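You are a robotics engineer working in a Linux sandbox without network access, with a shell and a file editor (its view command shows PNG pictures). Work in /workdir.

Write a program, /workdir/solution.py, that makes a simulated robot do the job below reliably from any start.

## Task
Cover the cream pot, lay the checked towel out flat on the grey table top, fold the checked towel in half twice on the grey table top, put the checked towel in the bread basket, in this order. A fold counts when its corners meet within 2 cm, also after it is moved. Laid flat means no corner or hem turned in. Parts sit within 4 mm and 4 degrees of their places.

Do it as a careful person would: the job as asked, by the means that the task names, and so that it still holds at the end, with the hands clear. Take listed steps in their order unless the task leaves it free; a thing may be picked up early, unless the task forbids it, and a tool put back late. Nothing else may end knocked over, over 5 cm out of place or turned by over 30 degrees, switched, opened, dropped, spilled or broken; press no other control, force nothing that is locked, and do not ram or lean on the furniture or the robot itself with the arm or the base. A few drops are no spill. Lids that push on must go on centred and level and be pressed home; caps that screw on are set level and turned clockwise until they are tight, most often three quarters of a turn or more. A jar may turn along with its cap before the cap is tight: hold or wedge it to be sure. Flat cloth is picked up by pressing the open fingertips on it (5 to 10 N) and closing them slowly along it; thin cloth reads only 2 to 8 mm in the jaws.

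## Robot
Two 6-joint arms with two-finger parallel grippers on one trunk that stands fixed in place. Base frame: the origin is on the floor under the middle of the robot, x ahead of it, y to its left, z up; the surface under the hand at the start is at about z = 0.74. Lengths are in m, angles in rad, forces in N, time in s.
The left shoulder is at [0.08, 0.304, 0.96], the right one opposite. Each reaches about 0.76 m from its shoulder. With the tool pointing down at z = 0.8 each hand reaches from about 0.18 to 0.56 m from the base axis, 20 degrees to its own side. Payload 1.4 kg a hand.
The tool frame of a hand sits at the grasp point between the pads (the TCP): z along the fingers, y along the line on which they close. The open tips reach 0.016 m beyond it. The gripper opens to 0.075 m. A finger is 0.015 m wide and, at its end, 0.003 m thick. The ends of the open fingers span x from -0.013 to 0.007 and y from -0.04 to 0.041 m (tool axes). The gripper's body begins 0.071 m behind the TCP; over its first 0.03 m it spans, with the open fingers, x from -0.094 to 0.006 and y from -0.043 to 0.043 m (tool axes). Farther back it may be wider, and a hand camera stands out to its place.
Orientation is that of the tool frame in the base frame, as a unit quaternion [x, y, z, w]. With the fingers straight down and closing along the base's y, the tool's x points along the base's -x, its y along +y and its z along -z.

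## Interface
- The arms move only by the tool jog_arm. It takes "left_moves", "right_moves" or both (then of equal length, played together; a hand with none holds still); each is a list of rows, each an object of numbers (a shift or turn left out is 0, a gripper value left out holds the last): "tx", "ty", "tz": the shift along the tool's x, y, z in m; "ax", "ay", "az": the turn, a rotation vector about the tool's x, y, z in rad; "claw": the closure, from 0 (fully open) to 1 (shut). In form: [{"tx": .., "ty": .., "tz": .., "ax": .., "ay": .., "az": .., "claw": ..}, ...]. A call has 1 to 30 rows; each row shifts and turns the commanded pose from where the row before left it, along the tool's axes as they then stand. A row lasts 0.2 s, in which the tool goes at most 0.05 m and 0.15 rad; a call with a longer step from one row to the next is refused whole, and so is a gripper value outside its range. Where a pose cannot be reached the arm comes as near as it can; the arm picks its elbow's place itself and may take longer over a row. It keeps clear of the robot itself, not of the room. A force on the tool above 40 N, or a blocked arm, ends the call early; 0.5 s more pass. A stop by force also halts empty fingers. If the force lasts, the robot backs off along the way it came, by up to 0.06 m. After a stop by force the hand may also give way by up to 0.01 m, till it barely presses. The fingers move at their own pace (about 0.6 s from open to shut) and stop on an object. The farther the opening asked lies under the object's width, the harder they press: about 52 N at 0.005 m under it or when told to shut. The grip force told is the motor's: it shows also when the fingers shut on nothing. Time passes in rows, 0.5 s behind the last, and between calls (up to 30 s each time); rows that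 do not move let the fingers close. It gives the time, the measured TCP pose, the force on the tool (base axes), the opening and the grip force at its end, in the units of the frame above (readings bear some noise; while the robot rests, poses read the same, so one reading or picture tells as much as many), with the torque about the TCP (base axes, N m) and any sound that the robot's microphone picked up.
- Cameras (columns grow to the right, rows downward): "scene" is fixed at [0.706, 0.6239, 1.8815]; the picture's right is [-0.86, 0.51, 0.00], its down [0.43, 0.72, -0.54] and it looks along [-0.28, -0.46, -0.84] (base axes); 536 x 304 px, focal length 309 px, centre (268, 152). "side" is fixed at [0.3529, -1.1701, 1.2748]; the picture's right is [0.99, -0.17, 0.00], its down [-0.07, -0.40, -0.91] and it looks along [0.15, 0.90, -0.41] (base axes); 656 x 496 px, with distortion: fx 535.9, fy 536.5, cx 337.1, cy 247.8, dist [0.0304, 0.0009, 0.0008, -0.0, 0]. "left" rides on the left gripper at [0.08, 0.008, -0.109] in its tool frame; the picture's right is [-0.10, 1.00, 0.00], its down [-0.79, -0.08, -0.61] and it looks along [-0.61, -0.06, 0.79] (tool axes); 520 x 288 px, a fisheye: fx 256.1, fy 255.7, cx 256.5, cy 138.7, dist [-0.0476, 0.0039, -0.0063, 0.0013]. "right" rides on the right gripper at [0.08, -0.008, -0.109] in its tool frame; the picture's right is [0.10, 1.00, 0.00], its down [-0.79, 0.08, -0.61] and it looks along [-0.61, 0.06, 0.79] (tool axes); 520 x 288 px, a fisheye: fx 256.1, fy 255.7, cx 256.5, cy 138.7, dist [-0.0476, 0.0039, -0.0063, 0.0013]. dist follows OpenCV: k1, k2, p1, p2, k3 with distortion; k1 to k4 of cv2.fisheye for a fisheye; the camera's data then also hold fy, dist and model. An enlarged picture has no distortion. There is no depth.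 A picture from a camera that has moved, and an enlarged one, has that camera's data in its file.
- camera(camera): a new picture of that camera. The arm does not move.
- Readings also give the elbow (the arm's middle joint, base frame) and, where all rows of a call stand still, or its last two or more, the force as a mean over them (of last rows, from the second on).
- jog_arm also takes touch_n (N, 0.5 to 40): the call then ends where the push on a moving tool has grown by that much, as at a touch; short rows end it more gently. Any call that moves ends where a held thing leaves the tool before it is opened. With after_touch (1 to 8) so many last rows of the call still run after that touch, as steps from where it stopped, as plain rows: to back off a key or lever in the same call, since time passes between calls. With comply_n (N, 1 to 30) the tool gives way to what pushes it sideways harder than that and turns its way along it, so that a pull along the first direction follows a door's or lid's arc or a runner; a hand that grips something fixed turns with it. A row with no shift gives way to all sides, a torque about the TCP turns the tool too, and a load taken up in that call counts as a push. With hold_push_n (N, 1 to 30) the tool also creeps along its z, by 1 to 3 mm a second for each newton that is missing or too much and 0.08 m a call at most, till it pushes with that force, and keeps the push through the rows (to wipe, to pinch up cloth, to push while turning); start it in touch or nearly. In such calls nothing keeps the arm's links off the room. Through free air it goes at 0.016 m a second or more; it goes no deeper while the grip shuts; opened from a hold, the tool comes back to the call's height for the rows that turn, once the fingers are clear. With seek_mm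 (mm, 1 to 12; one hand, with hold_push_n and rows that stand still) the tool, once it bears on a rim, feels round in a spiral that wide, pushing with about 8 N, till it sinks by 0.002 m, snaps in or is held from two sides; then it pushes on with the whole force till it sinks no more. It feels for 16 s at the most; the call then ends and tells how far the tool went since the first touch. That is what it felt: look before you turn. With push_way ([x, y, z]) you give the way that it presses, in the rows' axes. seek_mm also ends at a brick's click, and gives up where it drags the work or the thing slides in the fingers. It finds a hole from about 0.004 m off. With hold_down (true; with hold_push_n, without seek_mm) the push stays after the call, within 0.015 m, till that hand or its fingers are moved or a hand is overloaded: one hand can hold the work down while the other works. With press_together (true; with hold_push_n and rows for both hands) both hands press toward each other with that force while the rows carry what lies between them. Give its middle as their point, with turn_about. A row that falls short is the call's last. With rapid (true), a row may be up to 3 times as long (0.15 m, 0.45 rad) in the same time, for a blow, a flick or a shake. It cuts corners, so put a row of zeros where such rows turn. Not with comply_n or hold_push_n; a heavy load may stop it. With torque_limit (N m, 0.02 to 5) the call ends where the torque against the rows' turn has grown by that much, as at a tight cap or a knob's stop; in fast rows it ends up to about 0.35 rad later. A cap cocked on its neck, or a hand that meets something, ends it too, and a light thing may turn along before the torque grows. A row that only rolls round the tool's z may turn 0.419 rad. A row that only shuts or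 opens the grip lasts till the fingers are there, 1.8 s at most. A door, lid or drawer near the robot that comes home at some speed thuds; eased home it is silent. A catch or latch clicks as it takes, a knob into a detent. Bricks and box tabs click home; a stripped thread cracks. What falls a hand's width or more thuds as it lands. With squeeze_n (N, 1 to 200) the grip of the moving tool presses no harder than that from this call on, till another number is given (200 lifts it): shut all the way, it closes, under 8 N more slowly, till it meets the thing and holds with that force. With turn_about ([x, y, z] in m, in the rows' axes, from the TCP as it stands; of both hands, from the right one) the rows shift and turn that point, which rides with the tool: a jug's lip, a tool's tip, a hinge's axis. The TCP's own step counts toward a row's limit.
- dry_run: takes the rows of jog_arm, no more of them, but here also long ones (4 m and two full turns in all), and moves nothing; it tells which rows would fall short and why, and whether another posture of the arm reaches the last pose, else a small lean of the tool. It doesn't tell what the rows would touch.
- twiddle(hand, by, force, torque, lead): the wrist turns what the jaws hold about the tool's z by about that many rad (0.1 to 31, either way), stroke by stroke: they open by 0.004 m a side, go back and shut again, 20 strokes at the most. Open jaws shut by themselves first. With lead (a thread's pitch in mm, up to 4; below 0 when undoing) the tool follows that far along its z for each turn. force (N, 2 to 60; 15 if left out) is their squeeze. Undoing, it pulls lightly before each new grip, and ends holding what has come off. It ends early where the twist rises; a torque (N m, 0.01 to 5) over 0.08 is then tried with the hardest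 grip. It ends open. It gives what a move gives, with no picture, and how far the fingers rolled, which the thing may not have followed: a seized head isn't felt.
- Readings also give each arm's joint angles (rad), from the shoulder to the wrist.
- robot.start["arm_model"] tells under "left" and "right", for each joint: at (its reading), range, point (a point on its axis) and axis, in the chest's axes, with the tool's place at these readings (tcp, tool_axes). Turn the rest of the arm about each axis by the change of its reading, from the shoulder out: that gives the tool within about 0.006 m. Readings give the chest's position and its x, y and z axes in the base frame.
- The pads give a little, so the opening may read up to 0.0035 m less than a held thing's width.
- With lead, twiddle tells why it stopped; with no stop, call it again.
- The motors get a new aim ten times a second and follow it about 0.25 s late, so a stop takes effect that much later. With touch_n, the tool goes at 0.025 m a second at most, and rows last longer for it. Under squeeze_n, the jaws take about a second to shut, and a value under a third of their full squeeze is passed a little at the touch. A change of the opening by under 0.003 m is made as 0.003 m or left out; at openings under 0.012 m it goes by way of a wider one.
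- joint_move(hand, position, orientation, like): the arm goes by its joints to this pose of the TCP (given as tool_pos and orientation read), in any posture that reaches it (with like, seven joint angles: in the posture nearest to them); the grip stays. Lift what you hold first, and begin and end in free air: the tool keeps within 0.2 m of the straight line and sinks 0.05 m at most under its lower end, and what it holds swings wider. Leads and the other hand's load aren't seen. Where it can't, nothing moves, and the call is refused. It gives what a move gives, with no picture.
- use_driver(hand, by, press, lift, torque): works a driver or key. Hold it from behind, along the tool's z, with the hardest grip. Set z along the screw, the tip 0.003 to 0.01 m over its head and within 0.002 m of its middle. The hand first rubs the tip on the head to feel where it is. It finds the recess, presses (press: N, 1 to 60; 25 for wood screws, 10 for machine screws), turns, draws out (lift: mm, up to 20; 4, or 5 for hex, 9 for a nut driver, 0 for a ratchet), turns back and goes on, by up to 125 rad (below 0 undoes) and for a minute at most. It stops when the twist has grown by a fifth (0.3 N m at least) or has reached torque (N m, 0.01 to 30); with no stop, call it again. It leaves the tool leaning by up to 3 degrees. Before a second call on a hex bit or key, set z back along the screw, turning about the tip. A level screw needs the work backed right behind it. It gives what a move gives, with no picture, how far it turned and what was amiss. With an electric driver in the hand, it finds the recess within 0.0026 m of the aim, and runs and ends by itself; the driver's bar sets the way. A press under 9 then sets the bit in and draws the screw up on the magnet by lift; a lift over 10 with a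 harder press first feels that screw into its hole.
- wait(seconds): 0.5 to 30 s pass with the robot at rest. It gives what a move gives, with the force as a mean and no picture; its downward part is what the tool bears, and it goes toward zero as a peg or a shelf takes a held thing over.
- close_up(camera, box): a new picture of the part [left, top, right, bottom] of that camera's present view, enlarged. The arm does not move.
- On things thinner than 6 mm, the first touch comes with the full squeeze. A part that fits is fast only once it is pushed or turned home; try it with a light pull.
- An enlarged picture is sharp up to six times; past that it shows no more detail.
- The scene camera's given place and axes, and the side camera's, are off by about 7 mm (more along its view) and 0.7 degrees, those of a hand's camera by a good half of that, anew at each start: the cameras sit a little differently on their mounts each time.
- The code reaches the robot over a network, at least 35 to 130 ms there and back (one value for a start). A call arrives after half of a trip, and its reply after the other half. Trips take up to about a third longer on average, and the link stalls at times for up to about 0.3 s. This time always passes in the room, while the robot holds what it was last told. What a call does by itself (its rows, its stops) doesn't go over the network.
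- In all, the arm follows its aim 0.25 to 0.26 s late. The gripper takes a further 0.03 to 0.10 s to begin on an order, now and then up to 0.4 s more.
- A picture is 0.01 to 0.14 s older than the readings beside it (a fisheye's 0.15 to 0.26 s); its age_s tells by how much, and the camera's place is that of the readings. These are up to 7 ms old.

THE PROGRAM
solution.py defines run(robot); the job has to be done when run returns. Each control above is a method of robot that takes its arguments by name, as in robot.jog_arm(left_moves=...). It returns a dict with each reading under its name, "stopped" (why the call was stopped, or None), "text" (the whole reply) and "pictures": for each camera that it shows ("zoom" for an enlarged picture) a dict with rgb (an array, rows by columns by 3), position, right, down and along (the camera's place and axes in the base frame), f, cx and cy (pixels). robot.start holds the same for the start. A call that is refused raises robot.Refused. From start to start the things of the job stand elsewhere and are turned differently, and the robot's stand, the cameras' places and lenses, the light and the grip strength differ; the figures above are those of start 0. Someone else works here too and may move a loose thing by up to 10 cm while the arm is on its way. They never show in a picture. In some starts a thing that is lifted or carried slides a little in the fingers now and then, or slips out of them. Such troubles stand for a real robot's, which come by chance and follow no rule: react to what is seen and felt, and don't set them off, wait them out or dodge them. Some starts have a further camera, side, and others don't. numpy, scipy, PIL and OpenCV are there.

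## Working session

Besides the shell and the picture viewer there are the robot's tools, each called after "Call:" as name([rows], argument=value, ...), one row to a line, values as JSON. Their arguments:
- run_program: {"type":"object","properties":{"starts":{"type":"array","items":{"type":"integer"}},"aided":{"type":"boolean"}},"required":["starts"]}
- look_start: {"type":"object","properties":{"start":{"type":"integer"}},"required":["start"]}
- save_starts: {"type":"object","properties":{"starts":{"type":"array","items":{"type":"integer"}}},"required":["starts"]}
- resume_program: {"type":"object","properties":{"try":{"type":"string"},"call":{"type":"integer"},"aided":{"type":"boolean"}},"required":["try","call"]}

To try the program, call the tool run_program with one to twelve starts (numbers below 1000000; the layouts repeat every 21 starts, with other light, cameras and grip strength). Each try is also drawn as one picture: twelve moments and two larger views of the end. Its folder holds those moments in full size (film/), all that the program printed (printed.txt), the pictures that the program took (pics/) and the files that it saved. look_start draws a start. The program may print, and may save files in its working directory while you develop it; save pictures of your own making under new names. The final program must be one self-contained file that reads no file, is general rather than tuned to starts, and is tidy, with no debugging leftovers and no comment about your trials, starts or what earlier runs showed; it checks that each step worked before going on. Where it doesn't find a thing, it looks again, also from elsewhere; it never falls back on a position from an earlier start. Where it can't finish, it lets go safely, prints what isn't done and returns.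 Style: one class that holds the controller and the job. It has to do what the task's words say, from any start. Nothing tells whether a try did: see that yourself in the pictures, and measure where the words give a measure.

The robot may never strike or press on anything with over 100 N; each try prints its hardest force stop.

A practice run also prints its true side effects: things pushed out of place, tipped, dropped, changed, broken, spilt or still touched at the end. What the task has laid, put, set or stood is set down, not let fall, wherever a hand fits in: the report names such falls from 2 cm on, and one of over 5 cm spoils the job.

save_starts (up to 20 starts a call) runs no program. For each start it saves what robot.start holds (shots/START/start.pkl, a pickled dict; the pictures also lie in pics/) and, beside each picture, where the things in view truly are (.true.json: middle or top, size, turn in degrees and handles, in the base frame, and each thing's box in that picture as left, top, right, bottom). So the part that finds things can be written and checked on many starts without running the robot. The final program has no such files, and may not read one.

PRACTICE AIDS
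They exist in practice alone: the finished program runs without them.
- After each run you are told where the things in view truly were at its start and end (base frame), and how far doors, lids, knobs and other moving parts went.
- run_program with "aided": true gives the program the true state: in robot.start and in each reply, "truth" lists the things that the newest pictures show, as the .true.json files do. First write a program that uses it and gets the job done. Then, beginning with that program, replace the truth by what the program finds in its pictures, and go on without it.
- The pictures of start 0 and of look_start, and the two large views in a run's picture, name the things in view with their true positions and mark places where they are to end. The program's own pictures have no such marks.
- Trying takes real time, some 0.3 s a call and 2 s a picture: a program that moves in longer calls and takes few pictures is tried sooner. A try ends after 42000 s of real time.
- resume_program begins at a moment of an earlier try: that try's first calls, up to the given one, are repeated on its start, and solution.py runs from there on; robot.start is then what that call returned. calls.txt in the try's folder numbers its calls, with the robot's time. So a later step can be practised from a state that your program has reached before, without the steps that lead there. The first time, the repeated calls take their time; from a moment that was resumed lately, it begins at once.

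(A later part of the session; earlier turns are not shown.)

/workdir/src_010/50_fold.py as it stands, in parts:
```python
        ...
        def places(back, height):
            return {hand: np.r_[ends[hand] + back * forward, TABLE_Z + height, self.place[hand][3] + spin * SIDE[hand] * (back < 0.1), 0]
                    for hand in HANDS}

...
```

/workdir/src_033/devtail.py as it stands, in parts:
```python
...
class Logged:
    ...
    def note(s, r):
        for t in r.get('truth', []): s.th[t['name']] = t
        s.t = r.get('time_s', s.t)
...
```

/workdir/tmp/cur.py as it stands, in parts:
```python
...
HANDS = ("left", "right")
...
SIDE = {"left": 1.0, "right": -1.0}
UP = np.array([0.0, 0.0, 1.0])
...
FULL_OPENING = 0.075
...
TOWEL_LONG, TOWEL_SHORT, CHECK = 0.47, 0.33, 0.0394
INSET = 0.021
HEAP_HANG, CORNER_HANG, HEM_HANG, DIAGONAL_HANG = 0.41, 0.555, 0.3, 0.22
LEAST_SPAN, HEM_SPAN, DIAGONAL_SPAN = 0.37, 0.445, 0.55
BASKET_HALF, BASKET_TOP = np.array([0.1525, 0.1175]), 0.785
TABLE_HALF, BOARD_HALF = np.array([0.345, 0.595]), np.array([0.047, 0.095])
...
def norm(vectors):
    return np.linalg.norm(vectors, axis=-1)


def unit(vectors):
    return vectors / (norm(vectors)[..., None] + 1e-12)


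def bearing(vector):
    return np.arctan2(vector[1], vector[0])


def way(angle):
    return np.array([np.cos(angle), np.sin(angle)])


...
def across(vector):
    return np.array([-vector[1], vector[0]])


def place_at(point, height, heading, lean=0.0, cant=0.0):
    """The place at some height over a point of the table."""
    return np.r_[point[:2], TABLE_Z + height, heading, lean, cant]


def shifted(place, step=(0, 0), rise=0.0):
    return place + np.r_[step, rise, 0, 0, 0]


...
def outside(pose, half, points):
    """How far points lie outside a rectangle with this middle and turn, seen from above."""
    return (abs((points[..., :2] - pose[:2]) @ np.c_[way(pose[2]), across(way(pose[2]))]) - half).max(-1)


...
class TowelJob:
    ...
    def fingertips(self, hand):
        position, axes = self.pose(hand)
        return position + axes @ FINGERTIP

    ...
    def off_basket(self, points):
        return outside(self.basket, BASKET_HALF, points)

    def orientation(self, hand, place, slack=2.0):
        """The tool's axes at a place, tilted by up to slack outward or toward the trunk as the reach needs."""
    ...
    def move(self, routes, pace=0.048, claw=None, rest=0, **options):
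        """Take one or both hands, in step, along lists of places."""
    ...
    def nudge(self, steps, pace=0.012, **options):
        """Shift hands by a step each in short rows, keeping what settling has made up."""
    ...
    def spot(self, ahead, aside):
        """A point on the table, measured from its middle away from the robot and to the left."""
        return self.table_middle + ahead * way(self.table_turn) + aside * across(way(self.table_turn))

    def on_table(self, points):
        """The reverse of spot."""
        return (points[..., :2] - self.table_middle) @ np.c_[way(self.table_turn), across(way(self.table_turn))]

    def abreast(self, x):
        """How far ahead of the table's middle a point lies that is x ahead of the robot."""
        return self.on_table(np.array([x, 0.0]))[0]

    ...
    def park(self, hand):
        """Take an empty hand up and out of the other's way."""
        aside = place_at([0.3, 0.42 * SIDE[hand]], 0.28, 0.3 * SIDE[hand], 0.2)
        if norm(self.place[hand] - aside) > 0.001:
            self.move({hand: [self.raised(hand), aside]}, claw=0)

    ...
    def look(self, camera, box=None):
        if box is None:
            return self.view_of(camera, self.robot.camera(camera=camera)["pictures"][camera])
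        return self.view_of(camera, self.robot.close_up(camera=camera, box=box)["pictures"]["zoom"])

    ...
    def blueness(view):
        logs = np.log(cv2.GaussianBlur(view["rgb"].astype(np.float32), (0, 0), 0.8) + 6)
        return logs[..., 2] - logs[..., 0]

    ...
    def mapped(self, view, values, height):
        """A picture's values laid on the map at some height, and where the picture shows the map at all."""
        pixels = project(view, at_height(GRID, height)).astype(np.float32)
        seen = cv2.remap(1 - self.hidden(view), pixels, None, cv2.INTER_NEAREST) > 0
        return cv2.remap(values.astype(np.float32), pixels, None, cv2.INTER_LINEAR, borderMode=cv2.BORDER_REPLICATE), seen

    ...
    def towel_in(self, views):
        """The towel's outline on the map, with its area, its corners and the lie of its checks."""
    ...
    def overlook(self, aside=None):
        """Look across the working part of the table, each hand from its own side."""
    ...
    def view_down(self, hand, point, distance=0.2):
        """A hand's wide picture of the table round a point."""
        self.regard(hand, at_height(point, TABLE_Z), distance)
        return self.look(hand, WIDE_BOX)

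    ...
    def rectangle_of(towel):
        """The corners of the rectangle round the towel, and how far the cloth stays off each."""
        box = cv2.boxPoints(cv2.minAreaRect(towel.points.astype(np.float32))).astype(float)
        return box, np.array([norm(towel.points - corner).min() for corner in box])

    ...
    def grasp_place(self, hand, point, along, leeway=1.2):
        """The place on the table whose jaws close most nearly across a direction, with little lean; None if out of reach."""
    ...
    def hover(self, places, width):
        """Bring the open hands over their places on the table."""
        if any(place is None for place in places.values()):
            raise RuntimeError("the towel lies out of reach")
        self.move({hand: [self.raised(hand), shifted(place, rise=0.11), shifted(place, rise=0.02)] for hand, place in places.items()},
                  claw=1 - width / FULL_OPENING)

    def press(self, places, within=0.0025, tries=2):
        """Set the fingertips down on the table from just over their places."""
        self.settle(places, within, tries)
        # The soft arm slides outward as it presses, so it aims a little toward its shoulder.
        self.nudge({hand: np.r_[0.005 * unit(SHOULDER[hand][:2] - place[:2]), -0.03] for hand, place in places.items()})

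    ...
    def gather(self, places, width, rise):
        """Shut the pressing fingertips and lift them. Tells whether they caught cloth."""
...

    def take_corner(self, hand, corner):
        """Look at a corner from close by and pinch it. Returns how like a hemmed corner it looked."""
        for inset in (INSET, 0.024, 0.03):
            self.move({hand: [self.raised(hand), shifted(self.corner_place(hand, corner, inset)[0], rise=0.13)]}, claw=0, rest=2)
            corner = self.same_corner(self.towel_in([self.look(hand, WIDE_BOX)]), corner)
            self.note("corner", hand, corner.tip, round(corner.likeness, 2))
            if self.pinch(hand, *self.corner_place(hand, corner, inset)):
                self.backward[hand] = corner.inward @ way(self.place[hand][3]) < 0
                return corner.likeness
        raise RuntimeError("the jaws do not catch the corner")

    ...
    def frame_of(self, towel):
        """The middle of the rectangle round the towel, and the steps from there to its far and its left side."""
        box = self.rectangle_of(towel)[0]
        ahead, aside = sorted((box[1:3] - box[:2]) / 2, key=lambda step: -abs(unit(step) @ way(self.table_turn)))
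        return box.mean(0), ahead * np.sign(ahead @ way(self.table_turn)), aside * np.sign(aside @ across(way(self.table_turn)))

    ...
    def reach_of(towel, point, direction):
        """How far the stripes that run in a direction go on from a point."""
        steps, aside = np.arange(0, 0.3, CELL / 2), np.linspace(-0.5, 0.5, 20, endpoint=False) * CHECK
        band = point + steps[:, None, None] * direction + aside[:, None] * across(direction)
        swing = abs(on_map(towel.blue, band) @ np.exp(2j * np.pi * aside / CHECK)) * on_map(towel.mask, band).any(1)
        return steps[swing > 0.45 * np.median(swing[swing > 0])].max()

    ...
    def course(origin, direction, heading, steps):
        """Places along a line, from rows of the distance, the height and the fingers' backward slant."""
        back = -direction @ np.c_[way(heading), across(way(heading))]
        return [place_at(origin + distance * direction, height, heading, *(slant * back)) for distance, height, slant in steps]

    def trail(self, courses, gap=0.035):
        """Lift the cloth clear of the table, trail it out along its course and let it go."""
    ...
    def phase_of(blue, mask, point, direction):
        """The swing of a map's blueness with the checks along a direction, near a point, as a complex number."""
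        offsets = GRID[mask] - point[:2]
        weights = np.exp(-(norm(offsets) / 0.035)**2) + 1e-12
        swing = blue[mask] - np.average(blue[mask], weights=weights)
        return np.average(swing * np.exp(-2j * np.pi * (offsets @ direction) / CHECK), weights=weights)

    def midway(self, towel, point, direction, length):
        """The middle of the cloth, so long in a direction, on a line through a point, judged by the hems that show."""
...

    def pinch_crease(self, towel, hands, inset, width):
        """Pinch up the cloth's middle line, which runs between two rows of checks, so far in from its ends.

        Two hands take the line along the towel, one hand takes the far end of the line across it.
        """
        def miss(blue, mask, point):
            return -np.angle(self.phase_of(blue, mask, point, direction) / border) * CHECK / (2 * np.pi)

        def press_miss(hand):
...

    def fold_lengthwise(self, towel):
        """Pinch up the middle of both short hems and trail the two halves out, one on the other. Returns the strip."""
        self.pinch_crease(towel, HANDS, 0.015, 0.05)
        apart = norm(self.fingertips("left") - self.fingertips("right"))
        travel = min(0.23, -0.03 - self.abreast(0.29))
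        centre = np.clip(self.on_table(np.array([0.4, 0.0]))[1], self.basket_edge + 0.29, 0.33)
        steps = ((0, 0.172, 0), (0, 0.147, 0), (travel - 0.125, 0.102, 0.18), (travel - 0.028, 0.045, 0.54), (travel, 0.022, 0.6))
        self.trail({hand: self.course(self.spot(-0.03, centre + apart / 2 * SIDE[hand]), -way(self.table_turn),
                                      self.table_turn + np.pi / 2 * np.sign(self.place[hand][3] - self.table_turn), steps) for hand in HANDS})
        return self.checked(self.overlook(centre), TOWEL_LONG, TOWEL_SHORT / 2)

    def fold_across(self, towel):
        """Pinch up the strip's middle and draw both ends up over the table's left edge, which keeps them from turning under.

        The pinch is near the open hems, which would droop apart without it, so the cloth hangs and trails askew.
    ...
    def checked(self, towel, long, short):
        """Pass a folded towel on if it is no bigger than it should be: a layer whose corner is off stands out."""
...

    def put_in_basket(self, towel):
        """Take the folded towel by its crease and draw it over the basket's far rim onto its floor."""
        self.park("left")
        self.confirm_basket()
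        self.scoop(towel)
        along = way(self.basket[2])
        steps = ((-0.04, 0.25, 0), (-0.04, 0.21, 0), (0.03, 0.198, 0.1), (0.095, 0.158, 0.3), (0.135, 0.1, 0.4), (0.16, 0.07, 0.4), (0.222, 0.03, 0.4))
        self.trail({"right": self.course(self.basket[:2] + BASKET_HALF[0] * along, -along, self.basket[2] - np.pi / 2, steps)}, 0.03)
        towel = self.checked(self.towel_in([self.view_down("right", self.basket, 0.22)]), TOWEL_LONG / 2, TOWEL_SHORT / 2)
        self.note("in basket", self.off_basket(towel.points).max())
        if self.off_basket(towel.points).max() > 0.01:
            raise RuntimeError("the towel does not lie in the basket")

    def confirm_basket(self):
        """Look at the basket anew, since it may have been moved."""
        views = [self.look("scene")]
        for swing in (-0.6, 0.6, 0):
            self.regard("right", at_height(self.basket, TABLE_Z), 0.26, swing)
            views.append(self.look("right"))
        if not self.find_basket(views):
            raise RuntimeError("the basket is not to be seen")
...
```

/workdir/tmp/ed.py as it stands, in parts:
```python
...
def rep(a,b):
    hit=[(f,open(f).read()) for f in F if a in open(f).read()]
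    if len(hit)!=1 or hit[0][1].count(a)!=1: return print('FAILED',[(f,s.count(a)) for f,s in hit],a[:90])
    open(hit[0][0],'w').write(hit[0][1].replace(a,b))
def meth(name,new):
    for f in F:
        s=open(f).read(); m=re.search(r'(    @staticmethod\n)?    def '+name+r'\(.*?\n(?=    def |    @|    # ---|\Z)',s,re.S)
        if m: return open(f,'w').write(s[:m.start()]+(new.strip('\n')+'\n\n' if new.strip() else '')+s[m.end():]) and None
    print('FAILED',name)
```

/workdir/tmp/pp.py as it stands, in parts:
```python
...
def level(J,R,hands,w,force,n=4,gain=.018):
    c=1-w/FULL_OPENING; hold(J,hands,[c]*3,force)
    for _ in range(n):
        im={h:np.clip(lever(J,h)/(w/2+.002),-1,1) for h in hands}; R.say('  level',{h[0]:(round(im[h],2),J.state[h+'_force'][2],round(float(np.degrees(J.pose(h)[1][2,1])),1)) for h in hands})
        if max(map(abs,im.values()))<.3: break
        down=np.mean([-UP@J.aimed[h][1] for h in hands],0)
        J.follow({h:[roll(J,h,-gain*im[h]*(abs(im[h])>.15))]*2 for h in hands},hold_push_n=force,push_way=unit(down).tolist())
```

```bash
cd /workdir; cp -r src src_034; cat tmp/ed.py; cat v.sh; cat tmp/state.py; cat tmp/g3.py; cat src/30_sight.py; cat tmp/k6.py | head -40
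```

```text
"""rep(old,new), meth(name,new): edit whichever src part holds it; failures are printed, not raised"""
import glob,re
F=sorted(glob.glob('/workdir/src/[0-9]*.py'))
def rep(a,b):
    hit=[(f,open(f).read()) for f in F if a in open(f).read()]
    if len(hit)!=1 or hit[0][1].count(a)!=1: return print('FAILED',[(f,s.count(a)) for f,s in hit],a[:90])
    open(hit[0][0],'w').write(hit[0][1].replace(a,b))
def meth(name,new):
    for f in F:
        s=open(f).read(); m=re.search(r'(    @staticmethod\n)?    def '+name+r'\(.*?\n(?=    def |    @|    # ---|\Z)',s,re.S)
        if m: return open(f,'w').write(s[:m.start()]+(new.strip('\n')+'\n\n' if new.strip() else '')+s[m.end():]) and None
    print('FAILED',name)
#!/bin/bash
cd /workdir; echo "V=$2" > tmp/v.py; ./build.sh tmp/st.py tmp/base.py tmp/pp.py tmp/v.py $1
"""state.py RUN_START... -> tmp/st.py with the job's state for resumes (keyed by layout)"""
import sys; sys.path.insert(0,'.')
from dev import *
import base64,zlib
out={}
for run in sys.argv[1:]:
    L=log(run); res=os.path.exists(f'runs/{run}/start.pkl')
    if not os.path.exists(f'runs/{run}/job.pkl'): J,V,L=scene_job(run)
    st=dict(pickle.load(open(f'runs/{run}/start.pkl','rb')) if res else L[0][2]); st['pictures']={c:{**p,'rgb':p['rgb'].shape} for c,p in st['pictures'].items()}; st.pop('truth',None); st.pop('text',None)
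    f=f'runs/{run}/job.pkl'
    keys='joint_error base_error mount table_middle table_turn pot lid basket basket_edge board_edge centre'.split()
    d=pickle.load(open(f,'rb')) if os.path.exists(f) else {k:getattr(J,k) for k in keys}
    if not os.path.exists(f):
        import re; txt=open(f'runs/{run}/out.txt').read(); num=lambda k:np.array(re.findall(r'r\] '+k+r' \[([^\]]*)\]',txt)[-1].split(),float)
        t=num('table'); d.update(table_middle=t[:2],table_turn=t[2],basket=num('basket'))
    out[run]=(st,d,[(r['time_s'],list(r['left_tool_pos'])) for n,k,r in L if 'left_tool_pos' in r])
open('tmp/st.py','w').write('import base64,zlib\nSTATES=pickle.loads(zlib.decompress(base64.b64decode(%r)))\n'%base64.b64encode(zlib.compress(pickle.dumps(out))))
def pairs(C): return [mm(C[a]-C[b]) for a,b in ((0,3),(1,2),(0,1),(2,3))]
def watch(J,R):
    base=J.note
    def note(*a):
        if a[0]=='folded':
            towel=a[1]; C=fresh(J,R); R.say('FOLDED',round(towel.area,3),(a[2]*1000).round(1),'GAP',pairs(C))
            dev_zoom(J,'scene',at_height(towel.points.mean(0),.75),.27 if towel.area>.4 else .17); return
        if a[0]=='ridge':
            for h in a[1:]: J.look(h)
            R.say('RIDGE',[round(J.opening(h),4) for h in a[1:]],[J.fingertips(h) for h in a[1:]]); R.towel(); return
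        if a[0]=='shot2' and a[1]=='lifted': return
        base(*a)
    J.note=note
def stepwise(J,R,steps):
    def gather(places,width,rise):
        C0=true(J,R)
        for x in steps:
            J.bear({h:[J.aimed[h]] for h in places},1-x/FULL_OPENING)
            R.say('step',[(round(J.opening(h)*1000,1),J.state[h+'_force'],round(J.unevenness(h),2)) for h in places],mm((true(J,R)-C0)[:,:2]))
            for h in places: J.look(h,[170,50,350,150])
        J.move({h:[shifted(p,rise=rise)] for h,p in places.items()},pace=.02); return all(map(J.holds,places))
    J.gather=gather
def experiment(R):
    J,s=restore(R); watch(J,R)
    t=J.fold_lengthwise(J.overlook()); R.say('STRIP')
    pass
    t=J.fold_across(t); J.put_in_basket(t)
    # ------------------------------------------------------------------ seeing the towel

    def hidden(self, view, for_cloth=False):
        """The pixels of a hand's view that show its own gripper or, when looking for cloth, the pot."""
        height, width = view["rgb"].shape[:2]
        if view["camera"] not in HANDS:
            return np.zeros((height, width), np.uint8)
        position, axes = view["tool"]
        lines = sight_lines(view, np.stack(np.meshgrid(np.arange(width), np.arange(height)), -1)) @ view["axes"].T @ axes
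        lens = (view["position"] - position) @ axes
        hits = lens + lines * (FINGERTIP[2] - lens[2]) / np.maximum(lines[..., 2:], 0.01)
        back, aside = 0.01 - hits[..., 0], abs(hits[..., 1]) - view["opening"] / 2
        mask = ((back > 0) & (aside > -0.004 - 0.1 * back) & (aside < 0.009 + 1.25 * back) | (back > 0.09)).astype(np.uint8)
        if for_cloth and (self.pot[:3] - view["position"]) @ view["axes"][:, 2] > 0.06:
            mask |= silhouette(view, round_body(((0.046, -0.06), (0.046, 0.01), (0.02, 0.04)), self.pot))
        return mask

    def from_above(self, views):
        """A map of the table's log colours, less those of its bare top, and where they were seen."""
        points = at_height(GRID, TABLE_Z)
        inside = (abs(self.on_table(GRID)) < TABLE_HALF + 0.03).all(-1)
        colours, nearest = np.zeros(points.shape, np.float32), np.full(inside.shape, 0.8)
        for view in views:
            pixels = project(view, points).astype(np.float32)
            logs = np.log(cv2.GaussianBlur(view["rgb"].astype(np.float32), (0, 0), 1.2) + 6)
            logs = cv2.remap(logs, pixels, None, cv2.INTER_LINEAR, borderMode=cv2.BORDER_REPLICATE)
            seen = inside & (cv2.remap(1 - self.hidden(view, True), pixels, None, cv2.INTER_NEAREST) > 0)
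            seen &= logs.max(-1) > np.median(logs[seen]) - 0.9
            blue = logs[..., 2] - logs[..., 0]
            change = cv2.blur(abs(blue - cv2.blur(blue, (15, 15))), (9, 9))
            bare = seen & (change <= np.percentile(change[seen], 15))
            distance = norm(points - view["position"])
            better = seen & (distance < nearest)
            colours[better], nearest[better] = logs[better] - np.median(logs[bare], axis=0), distance[better]
        return colours, nearest < 0.8

    def towel_in(self, views):
        """The towel's outline on the map, with its area, its corners and the lie of its checks."""
        colours, seen = self.from_above(views)
        tint, blue = colours @ [0.75, -2, 1.25], colours @ [-1, 0, 1]
        stripes = cv2.morphologyEx(((tint > 0.05) & (blue > 0.02)).astype(np.uint8), cv2.MORPH_OPEN, disc(0.002))
        white = (blue < -0.04) & (blue > -0.3) & (colours[..., 0] > -0.1) & (cv2.dilate(stripes, disc(0.016)) > 0)
        top = (abs(self.on_table(GRID)) < TABLE_HALF - 0.003).all(-1)
        mask = (cv2.morphologyEx(stripes * top, cv2.MORPH_CLOSE, disc(0.014)) | white) * top
        mask = cv2.morphologyEx(cv2.morphologyEx(mask, cv2.MORPH_CLOSE, disc(0.004)), cv2.MORPH_OPEN, disc(0.002))
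        labels = ndimage.label(ndimage.binary_fill_holes(mask))[0]
        votes = np.bincount(labels[(blue > 0.3) & (labels > 0)], minlength=1)
        if votes.max() < 40:
            raise RuntimeError("the towel is not in view")
        mask = labels == votes.argmax()
        along, both, aside = (ndimage.gaussian_filter(np.clip(tint, -0.1, 0.3), 2.5, order) for order in ((2, 0), (1, 1), (0, 2)))
        bend = (along - aside + 2j * both) * mask
        weave = ndimage.gaussian_filter(bend**2, 6) / (ndimage.gaussian_filter(abs(bend)**2, 6) + 1e-7)
        towel = SimpleNamespace(mask=mask, seen=seen, colours=colours, blue=blue, weave=weave, points=GRID[mask],
                                area=mask.sum() * CELL**2 / (TOWEL_LONG * TOWEL_SHORT))
        towel.corners = self.corners_of(towel)
        return towel

    def corners_of(self, towel):
        """The points of an outline, each with its tip, the way into the cloth and how like a hemmed corner it is."""
        window = disc(0.03).astype(np.float32)
        share = cv2.filter2D((towel.mask | ~towel.seen).astype(np.float32), -1, window / window.sum())
        share = np.where(towel.mask & ~ndimage.binary_erosion(towel.mask), share, 1)
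        corners = []
        for index in np.argwhere((share < 0.39) & (share == ndimage.minimum_filter(share, 21))):
            tip = GRID[tuple(index)]
            inward = unit(towel.points[norm(towel.points - tip) < 0.04].mean(0) - tip)
            weave = on_map(towel.weave, tip + np.outer([0.025, 0.04, 0.055], inward)).mean()
            likeness = -(weave * np.exp(-4j * bearing(inward))).real - 10 * max(abs(share[tuple(index)] - 0.26) - 0.02, 0)
            free = self.off_basket(tip) > 0.025 and (abs(self.on_table(tip + 0.02 * inward)) < TABLE_HALF).all()
            if free and all(norm(corner.tip - tip) > 0.02 for corner in corners):
                corners.append(SimpleNamespace(tip=tip, inward=inward, likeness=likeness))
        return corners

    def overlook(self, aside=None):
        """Look across the working part of the table, each hand from its own side."""
        aside, views = self.centre if aside is None else aside, []
        limits = self.on_table(np.array([[0.4, -0.46], [0.4, 0.48]]))[:, 1]
        for lean in (-0.05, 0.33):
            self.move({hand: [self.raised(hand), self.station(hand, -0.19, np.clip(aside + 0.22 * SIDE[hand], *limits), 0.3, -1.4 * SIDE[hand], lean)]
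                       for hand in HANDS}, claw=0, rest=2)
            views += [self.look(hand, WIDE_BOX) for hand in HANDS]
        return self.towel_in(views)

    def view_down(self, hand, point, distance=0.2):
        """A hand's wide picture of the table round a point."""
        self.regard(hand, at_height(point, TABLE_Z), distance)
        return self.look(hand, WIDE_BOX)

    def find_towel(self):
        """Look for the towel on the working part of the table and, failing that, in the basket and farther out."""
        with contextlib.suppress(RuntimeError):
            return self.overlook()
        views = []
        for hand, point in (("right", self.basket), ("right", self.spot(0, 0)), ("left", self.spot(0.05, 0.35))):
            self.park(OTHER[hand])
            views.append(self.view_down(hand, point, 0.25))
        return self.towel_in(views)

    @staticmethod
    def outermost(towel, points, direction):
        """The one of some points of the towel that lies farthest in a direction, taken as a corner."""
        tip = points[(points @ direction).argmax()]
        return SimpleNamespace(tip=tip, inward=unit(towel.points[norm(towel.points - tip) < 0.04].mean(0) - tip), likeness=0)

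    def same_corner(self, towel, corner):
        """A corner as a new look at the towel shows it."""
        found = [seen for seen in towel.corners if norm(seen.tip - corner.tip) < 0.05]
        if found:
            return min(found, key=lambda seen: norm(seen.tip - corner.tip))
        near = towel.points[norm(towel.points - corner.tip) < 0.08]
        if len(near) < 200:
            raise RuntimeError("the corner is not where it was")
        return self.outermost(towel, near, -corner.inward)

    @staticmethod
    def rectangle_of(towel):
        """The corners of the rectangle round the towel, and how far the cloth stays off each."""
        box = cv2.boxPoints(cv2.minAreaRect(towel.points.astype(np.float32))).astype(float)
        return box, np.array([norm(towel.points - corner).min() for corner in box])

import sys,traceback; sys.path.insert(0,'.'); sys.path.insert(0,'tmp')
from k4 import *
for s in map(int,sys.argv[1:]) if sys.argv[1:] else (0,1,2,4,6,12,13,14,15):
    J=fake(s); J.yaw=.6; C=lambda x,y,a:N(tip=J.spot(x,y),inward=S.way(a),likeness=1)
    def rectangle(x0,x1,y0,y1):
        T_=J.on_table(S.GRID); m=(T_[...,0]>x0)&(T_[...,0]<x1)&(T_[...,1]>y0)&(T_[...,1]<y1)
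        return N(seen=m|True,blue=0,area=1,mask=m,points=S.GRID[m],weave=m*1j,corners=[C(x1,y1,-2.36),C(x1,y0,2.36),C(x0,y1,-.78),C(x0,y0,.78)])
    c=J.centre; flat=rectangle(-.338,-.008,c-.235,c+.235); bad=[]
    def t(name,seen,f):
        J.towel_in=lambda v:seen() if callable(seen) else seen; J.place={h:S.place_at([0.3,.3*S.SIDE[h]],.28,0) for h in S.HANDS}; J.aimed={h:J.command(h,J.place[h]) for h in S.HANDS}
        try: return f()
        except (RuntimeError,ValueError) as e:
            fr=[q.name for q in traceback.extract_tb(e.__traceback__)][2:]; bad.append(f'{name}/{"/".join(q for q in fr if q not in("move","<listcomp>","command"))}: {str(e)[4:].replace(" hand cannot reach","")}')
    heap=rectangle(-.24,-.06,.35,.53); t('look',flat,lambda:J.overlook())
    J.same_corner=lambda t,c:c
    for A in S.HANDS:
        def tail(l):
            y=J.on_table(J.place[A])[1]; return rectangle(-.19,-.15,*sorted((y,y-S.SIDE[A]*l)))
        t('heap'+A,lambda:tail(.3),lambda:(J.take_corner(S.OTHER[A],(J.draw_out(A,S.HEAP_HANG),J.set_down(A))[0])))
        J.backward={h:0 for h in S.HANDS}
        t('rope'+A,lambda:tail(.44),lambda:(J.take_corner(S.OTHER[A],J.draw_out(A,S.CORNER_HANG)),J.stretch()))
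    t('heap',heap,lambda:J.take_heap('left',heap))
    info=[[J.can_take(h,k) for h,k in zip(S.HANDS*2,flat.corners)]]
    part=rectangle(-.3,-.11,c-.235,c+.235)
    t('far',part,lambda:(J.take_hem(N(corners=dict(zip(S.HANDS,part.corners)))),J.stretch(.445),J.lay_away(.445),J.let_go(S.HANDS)))
    for bw in (0,1):
        J.backward={h:bw for h in S.HANDS}
        t(f'spread bw{bw}',part,lambda:(J.stretch(),J.lay_away(.445),J.let_go(S.HANDS)))
        for ap in (.38,.445): t(f'toward bw{bw} {ap}',part,lambda:(J.stretch(),J.lay_toward(ap),J.let_go(S.HANDS)))
        for A in S.HANDS:
            J.outermost=lambda *a:C(-.28,min(c,.28)+.1*S.SIDE[A],0.1*S.SIDE[A])
            t(f'apex {A} bw{bw}',flat,lambda:(J.stretch(),J.take_apex(A,.55),J.stretch())); del J.outermost
    J.reach_of=lambda t,p,d:((t.points-p)[abs((t.points-p)@S.across(d))<.02]@d).max(); J.level=lambda h:0; J.phase_of=lambda *a:np.exp(1.33j); J.mapped=lambda *a:(0,True); J.blueness=lambda v:0; J.checked=lambda t,*a:t; J.find_basket=lambda v:True; flat.colours=np.zeros(3)
    J.last=None; tr=J.trail
    def trail(cs,gap=.035): J.last=cs; tr(cs,gap)
    J.trail=trail
    t('f1',flat,lambda:J.fold_lengthwise(flat)); x=J.on_table(J.last['left'][-1])[0]; cc=J.on_table(J.last['left'][-1]+J.last['right'][-1]-np.r_[J.table_middle,0,0,0,0])[1]/2
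    for J.inset2 in (.02,.06,.04): t(f'f2 {J.inset2}',flat,lambda:J.fold_across(rectangle(x-.03,x+.135,cc-.235,cc+.235))); info.append([(round(J.tilt_needed('left',p)-np.arccos(-S.axes_at(p)[2,2]),2)) for p in J.last['left']]+[J.last['left'][-1].round(2).tolist()])
    x,y=J.on_table(J.last['left'][-1]); x-=.043
    nd=J.nudge
```

```bash
cd /workdir; export OMP_NUM_THREADS=1; cat > tmp/edit1.py <<'E'
exec(open('/workdir/tmp/ed.py').read())
meth('pinch_crease','''
    def crease_of(self, towel, along, direction, length):
        """The cloth's middle line, which runs between two rows of checks, with a place for each hand at its ends."""
        def on_line(point):
            return point + self.miss(crease, towel.blue, towel.mask, point) * direction

        middle = self.frame_of(towel)[0]
        line = [self.midway(towel, middle + share * along, direction, length) for share in np.linspace(-0.7, 0.7, 7)]
        border = np.exp(1.33j * np.sign(sum(self.phase_of(towel.blue, towel.mask, point, direction).imag for point in line)))
        crease = SimpleNamespace(direction=direction, border=border, mask=towel.mask, places={})
        self.note("aim", [round(1000 * float(self.miss(crease, towel.blue, towel.mask, point))) for point in line])
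        for hand, points in zip(HANDS, (line[4:], line[:3])):
            point, outward = on_line(np.median(points, 0)), SIDE[hand] * unit(along)
            crease.places[hand] = self.grasp_place(hand, on_line(point + (self.reach_of(towel, point, outward) - 0.016) * outward), outward, 0.15)
        if any(place is None for place in crease.places.values()):
            raise RuntimeError("the towel lies out of reach")
        return crease

    def miss(self, crease, blue, mask, point):
        """How far a crease lies from a point, by the checks on a map."""
        return -np.angle(self.phase_of(blue, mask, point, crease.direction) / crease.border) * CHECK / (2 * np.pi)

    def pinch_crease(self, crease, hands, width):
        """Press the fingertips down on both sides of a crease, look that they are evenly placed, and pinch it up."""
        def press_miss(hand):
            view = self.look(hand)
            blue, seen = self.mapped(view, self.blueness(view), self.fingertips(hand)[2])
            return self.miss(crease, blue, seen & crease.mask, self.fingertips(hand))

        unsure = places = {hand: crease.places[hand] for hand in hands}
        self.hover(places, width)
        for tries_left in range(3, -1, -1):
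            self.press(unsure, 0.0012, 3)
            misses = {hand: press_miss(hand) for hand in unsure}
            self.note("misses", {hand: round(1000 * off, 1) for hand, off in misses.items()})
            unsure = {hand: shifted(places[hand], 0.6 * off * crease.direction) for hand, off in misses.items() if abs(off) > 0.0035}
            if not unsure or not tries_left:
                break
            places.update(unsure)
            self.nudge({hand: 0.045 * UP for hand in unsure}, 0.025)
            self.move({hand: [shifted(place, rise=0.02)] for hand, place in unsure.items()})
        self.catch_crease(places, width)

    def catch_crease(self, places, width):
        self.level(places)
        if not self.gather(places, width, 0.03):
            raise RuntimeError("the jaws do not catch the crease")
        self.note("ridge", *places)
''')
meth('fold_lengthwise','''
    def fold_lengthwise(self, towel):
        """Pinch up the middle of both short hems and trail the two halves out, one on the other. Returns the strip."""
        ahead, aside = self.frame_of(towel)[1:]
        self.pinch_crease(self.crease_of(towel, aside, unit(ahead), TOWEL_SHORT), HANDS, 0.05)
        apart = norm(self.fingertips("left") - self.fingertips("right"))
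        travel = min(0.23, -0.02 - self.abreast(0.29))
        centre = np.clip(self.on_table(np.array([0.4, 0.05]))[1], self.basket_edge + 0.29, 0.33)
        steps = [(share * travel, height, slant) for share, height, slant in
                 ((0, 0.172, 0), (0, 0.15, 0), (0.3, 0.13, 0.08), (0.55, 0.097, 0.2), (0.88, 0.045, 0.54), (1, 0.022, 0.6))]
        self.trail({hand: self.course(self.spot(-0.02, centre + apart / 2 * SIDE[hand]), -way(self.table_turn),
                                      self.table_turn + np.pi / 2 * np.sign(self.place[hand][3] - self.table_turn), steps) for hand in HANDS})
        return self.checked(self.overlook(centre), TOWEL_LONG, TOWEL_SHORT / 2)
''')
meth('fold_across','''
    def second_courses(self, places):
        """Courses on which both hands, close together on the second crease, trail it over a free part of the table."""
        span = places["left"][:2] - places["right"][:2]
        steps = ((1, 0.24, 0), (1, 0.21, 0), (0.72, 0.185, 0), (0.46, 0.135, 0), (0.12, 0.055, 0.25), (0, 0.024, 0.3))
        for angle, x, y in sorted(itertools.product(np.arange(8) * 0.15, np.arange(0.3, 0.46, 0.02), np.arange(-0.06, 0.2, 0.02)),
                                  key=lambda choice: norm((np.array(choice) - [0.6, 0.36, 0.06]) * [0.2, 1, 1])):
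            end, along, back = np.array([x, y]), way(angle), -across(way(angle))
            ground = end + np.linspace(-0.04, 0.32, 10)[:, None, None] * back + np.linspace(-0.11, 0.11, 5)[:, None] * along
            if (outside(self.board, BOARD_HALF, ground).min() < 0.005 or self.off_basket(ground).min() < 0.02
                    or (abs(self.on_table(ground)) > TABLE_HALF).any()):
                continue
            courses = {hand: [place_at(end + 0.3 * share * back + SIDE[hand] * norm(span) / 2 * along, height,
                                       place[3] + angle - bearing(span), place[4], -slant - ASIDE * (hand == "left"))
                              for share, height, slant in steps] for hand, place in places.items()}
            corner = end + 0.19 * back + 0.062 * along
            if (all(self.orientation(hand, place, 0.1) is not None for hand in HANDS for place in courses[hand])
                    and self.grasp_place("right", corner, back + along, 0.15) is not None):
                return courses
        raise RuntimeError("there is no room for the second fold")

    def fold_across(self, towel):
        """Pinch up the strip's middle at the open hems, lean that hand aside, take the crease's other end and trail it out."""
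        ahead, aside = self.frame_of(towel)[1:]
        crease = self.crease_of(towel, ahead, unit(aside), TOWEL_LONG)
        courses = self.second_courses(crease.places)
        self.note("courses", {hand: course[-1] for hand, course in courses.items()})
        self.park("right")
        self.pinch_crease(crease, ["left"], FULL_OPENING)
        self.move({"left": [self.place["left"] + np.r_[-0.012 * unit(aside), 0.01, 0, 0, -ASIDE]]}, pace=0.02)
        self.note("shot2", "aside")
        near = {"right": crease.places["right"]}
        self.hover(near, 0.06)
        self.press(near, 0.0015, 3)
        self.note("ridge", "right")
        self.catch_crease(near, 0.06)
        self.trail(courses)
        return self.checked(self.overlook(self.on_table(courses["left"][2])[1]), TOWEL_LONG / 2, TOWEL_SHORT / 2)
''')
meth('scoop','')
meth('put_in_basket','''
    def put_in_basket(self, towel):
        """Pinch the four corners together, which keeps them so, and trail the folded towel out on the basket's floor."""
        self.park("left")
        self.confirm_basket()
        box = self.rectangle_of(towel)[0]
        short, long = sorted(box[1:3] - box[:2], key=norm)
        long = unit(long) * np.sign(long @ way(-np.pi / 3))
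        tip = box.mean(0) + TOWEL_LONG / 4 * long + TOWEL_SHORT / 4 * across(long)
        self.take_corner("right", SimpleNamespace(tip=tip, inward=-unit(long + across(long)), likeness=1), 0.03)
        self.note("ridge", "right")
        along = way(self.basket[2])
        end, diagonal = self.basket[:2] + 0.1 * along + 0.065 * across(along), way(self.basket[2] + 0.61)
        steps = ((-0.25, 0.32, 0), (-0.25, 0.265, 0), (-0.17, 0.235, 0), (-0.1, 0.17, 0), (-0.025, 0.07, 0), (0, 0.036, 0))
        self.trail({"right": self.course(end, diagonal, self.place["right"][3] + self.basket[2] - bearing(long), steps)}, 0.045)
        towel = self.checked(self.towel_in([self.view_down("right", self.basket, 0.22)]), TOWEL_LONG / 2, TOWEL_SHORT / 2)
        self.note("in basket", self.off_basket(towel.points).max())
        if self.off_basket(towel.points).max() > 0.01:
            raise RuntimeError("the towel does not lie in the basket")
''')
rep('''    def take_corner(self, hand, corner):
        """Look at a corner from close by and pinch it. Returns how like a hemmed corner it looked."""
        for inset in (INSET, 0.024, 0.03):''','''    def take_corner(self, hand, corner, least=INSET):
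        """Look at a corner from close by and pinch it. Returns how like a hemmed corner it looked."""
        for inset in least + np.array([0, 0.003, 0.009]):''')
rep('INSET = 0.021\n','INSET = 0.021\nASIDE = 0.65\n')
E
python3 tmp/edit1.py; cat tmp/k4.py | head -60; cat src/devtail.py; cat tmp/pp.py | head -20
```

```text
"""kinematic walk-through of the stations with a fake robot"""
import sys,traceback; sys.path.insert(0,'.')
from dev import *
L=log('014_start2'); N=types.SimpleNamespace
def fake(s):
    J=job(L[0][2]); th=truth(s); T=th['grey table top']; B=th['basket']; J.table_middle=np.array(T['top'][:2]); J.table_turn=np.radians(T['yaw']+90)
    J.basket=np.r_[B['top'][:2],np.radians(B['yaw']+90)]; a=J.basket[2]-J.table_turn; J.basket_edge=J.on_table(J.basket)[1]+abs(np.sin(a))*0.15+np.cos(a)*0.1175; J.centre=np.clip(J.on_table(np.array([.4,0]))[1],0.29,0.345); J.board_edge=.003; J.board=np.r_[J.spot(.05,.355),J.table_turn]; J.lane=max(-.17,J.abreast(.35)); J.inset2=.04; J.pot=np.r_[J.spot(.05,.305),.803,0,0]; J.lid=J.pot.copy()
    J.jumps=[]
    def follow(paths,claw=None,**k):
        for h,p in paths.items():
            for a,b in zip([J.aimed[h]]+p[:-1],p):
                j=S.norm(S.turn_between(a[1],b[1])); 
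                if j>0.45 and len(p)>2: J.jumps.append((traceback.extract_stack()[-3].name,h,round(j,2),b[0].round(2).tolist()))
            J.aimed[h]=p[-1]
        if k.get('rapid'): J.rap=[(np.diff([q[0] for q in p],axis=0)*1000).round().tolist() for p in paths.values()]
    J.follow=follow; J.settle=lambda *a,**k:None; J.holds=lambda h:True; J.note=lambda *a:None; J.look=lambda *a:None; J.fingertips=lambda h:J.place[h][:3].copy()
    return J
if __name__=='__main__':
  for s in map(int,sys.argv[1:]) if sys.argv[1:] else (0,1,2,4,6,12,13,14,15):
    J=fake(s); C=lambda x,y,a:N(tip=J.spot(x,y),inward=S.way(a),likeness=1)
    def rectangle(x0,x1,y0,y1):
        T_=J.on_table(S.GRID); m=(T_[...,0]>x0)&(T_[...,0]<x1)&(T_[...,1]>y0)&(T_[...,1]<y1)
        return N(mask=m,points=S.GRID[m],weave=m*1j,corners=[C(x1,y1,-2.36),C(x1,y0,2.36),C(x0,y1,-.78),C(x0,y0,.78)])
    c=J.centre; flat=rectangle(-.338,-.008,c-.235,c+.235); bad=[]
    def t(name,seen,f):
        J.towel_in=lambda v:seen() if callable(seen) else seen; J.place={h:S.place_at([0.3,.3*S.SIDE[h]],.28,0) for h in S.HANDS}; J.aimed={h:J.command(h,J.place[h]) for h in S.HANDS}
        try: return f()
        except (RuntimeError,ValueError) as e:
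            fr=[q.name for q in traceback.extract_tb(e.__traceback__)][2:]; bad.append(f'{name}/{"/".join(q for q in fr if q not in("move","<listcomp>","command"))}: {str(e)[4:].replace(" hand cannot reach","")}')
    heap=rectangle(-.24,-.06,.35,.53); t('look',flat,lambda:J.overlook()); t('look2',flat,lambda:J.overlook(c-.35))
    J.same_corner=lambda t,c:c
    for A in S.HANDS:
        def tail(l):
            y=J.on_table(J.place[A])[1]; return rectangle(-.19,-.15,*sorted((y,y-S.SIDE[A]*l)))
        t('heap'+A,lambda:tail(.3),lambda:(J.take_corner(S.OTHER[A],(J.draw_out(A,S.HEAP_HANG),J.set_down(A))[0])))
        J.backward={h:0 for h in S.HANDS}
        t('rope'+A,lambda:tail(.44),lambda:(J.take_corner(S.OTHER[A],J.draw_out(A,S.CORNER_HANG)),J.stretch()))
    t('heap',heap,lambda:J.take_heap('left',heap))
    near=rectangle(max(-.338,.19-J.table_middle[0]),-.008,c-.235,c+.235)
    for far in (0,1): t(f'spread{far}',near,lambda:(J.take_hem(N(corners=dict(zip(S.HANDS,near.corners[2-2*far:])))),J.stretch(),J.spread(.445,far,False)))
    for bw in (0,1):
      for ap in (.38,.445,.53):
        for away,fl in ((1,1),(1,0),(0,0)):
          J.backward={h:bw for h in S.HANDS}; t(f'lay bw{bw} {ap} {away}{fl}',near,lambda:J.spread(ap,away,fl))
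    cc=min(c,.56-.265)
    for sg in (1,-1):
        H=S.OTHER['left' if sg>0 else 'right']; A=S.OTHER[H]
        cs={A:C(-.04,cc+sg*.287,-sg*1.57-sg*.17),H:C(-.31,cc-sg*.097,sg*.17*-1+sg*.0)}
        if not all(J.can_take(h,cs[h]) for h in S.HANDS): bad.append(f'M hem {sg} {[J.can_take(h,cs[h]) for h in S.HANDS]}')
        else: t(f'M{sg}',near,lambda:(J.take_hem(N(corners=cs)),J.stretch()))
    print(s,J.table_middle,round(J.basket_edge,2),*bad,sep='\n    ',flush=True); print('    jumps',sorted(set(map(str,J.jumps)))[:8])
  print(J.rap)

# ======== development harness
import pickle, sys, time, traceback
np.set_printoptions(precision=3, suppress=True, linewidth=200)
class Logged:
    def __init__(s, robot):
        s._r = robot; s.start = robot.start; s.Refused = robot.Refused; s.log = [('start', {}, robot.start)]; s.th = {}; s.t0 = time.time(); s.t = 0
        s.note(robot.start)
    def note(s, r):
        for t in r.get('truth', []): s.th[t['name']] = t
        s.t = r.get('time_s', s.t)
    def __getattr__(s, n):
        def f(**k):
            try: r = getattr(s._r, n)(**k)
            except s.Refused as e:
                s.say('REFUSED', n, list(k), str(e)[:200])
                if 'push_way' not in k: raise RuntimeError('refused')
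                k.pop('push_way')
                try: r = getattr(s._r, n)(**k)
                except s.Refused: k.pop('hold_push_n'); r = getattr(s._r, n)(**k)
            s.log.append((n, k, r)); s.note(r)
            odd = [q + ': ' + str(v)[:150] for q, v in r.items() if 'reach' in q or q == 'stopped' and v or 'sound' in q or 'heard' in q]
            if odd: s.say('!!', *odd)
            return r
        return f
    def say(s, *a): print('[%d %.0fs %.0fr]' % (len(s.log) - 1, s.t, time.time() - s.t0), *a, flush=True)
    def towel(s, tag=''):
        t = s.th.get('checked towel')
        if t: s.say(tag, 'towel', np.array(t['own_corners']).tolist(), t['lies_open'], t['top_z']); return np.array(t['own_corners'])
def dev_zoom(J, cam, P, rad):
    if cam not in J.robot.start.get('pictures', {}): v = J.look(cam)
    else: v = J.view_of(cam, J.robot.start['pictures'][cam])
    H, W = v['rgb'].shape[:2]; u = project(v, P); d = rad * v['f'] / norm(np.array(P) - v['position']); u = np.clip(u, 5, [W - 5, H - 5])
    return J.look(cam, [int(max(0, u[0] - d)), int(max(0, u[1] - d)), int(min(W, u[0] + d)), int(min(H, u[1] + d))])
def packed(log):
    pack = lambda p: {**p, 'rgb': cv2.imencode('.jpg', p['rgb'][..., ::-1], [cv2.IMWRITE_JPEG_QUALITY, 96, cv2.IMWRITE_JPEG_SAMPLING_FACTOR, cv2.IMWRITE_JPEG_SAMPLING_FACTOR_444])[1].tobytes()}
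    return [(n, k, {**r, 'pictures': {c: pack(p) for c, p in r.get('pictures', {}).items()}}) for n, k, r in log]
def run(robot):
    out = sys.stdout; sys.stdout = open('out.txt', 'w'); R = Logged(robot)
    try: experiment(R)
    except Exception: traceback.print_exc(file=sys.stdout); print(traceback.format_exc()[-80:], file=out)
    finally: R.say('end'); sys.stdout.close(); sys.stdout = out; pickle.dump(packed(R.log), open('log.pkl', 'wb'))
def true(J,R):
    t=next((t for t in R.log[-1][2].get('truth',[]) if t['name']=='checked towel'),None)
    if t is None: J.look('scene'); t=R.th['checked towel']
    return np.array(t['own_corners'])
def mm(x): return (np.array(x)*1000).round().astype(int).tolist()
def cant_of(J,h,d):
    y=J.pose(h)[1][:,1]; return round(float(np.degrees(y[2]*np.sign(y[:2]@d))),1)
def hold(J,hands,claws,force,**k):
    down=np.mean([-UP@J.aimed[h][1] for h in hands],0)
    J.follow({h:[J.aimed[h]]*len(claws) for h in hands},claws,hold_push_n=force,push_way=unit(down).tolist(),**k)
def shut(J,places,w,force,steps=1,end=0.):
    c=1-w/FULL_OPENING; hold(J,places,[c]*(2 if force<9 else 5)+list(np.linspace(c,1-end/FULL_OPENING,steps+1)[1:]),force)
def undo(J,places,w,force=7):
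    J.move({h:[shifted(p,rise=-.008)] for h,p in places.items()},pace=.012)
    J.follow({h:[J.aimed[h]] for h in places},1-min(w+.004,.075)/FULL_OPENING)
    J.move({h:[shifted(p,rise=.03)] for h,p in places.items()},pace=.02)
def lever(J,h):
    """where the load bears, along the tool's y, from the fingertips' middle"""
    ax=J.pose(h)[1]; F=np.array(J.state[h+'_force'])@ax; T=np.array(J.state[h+'_ft_torque'])@ax
    return (T[0]+FINGERTIP[2]*F[1])/min(F[2],-3)
```

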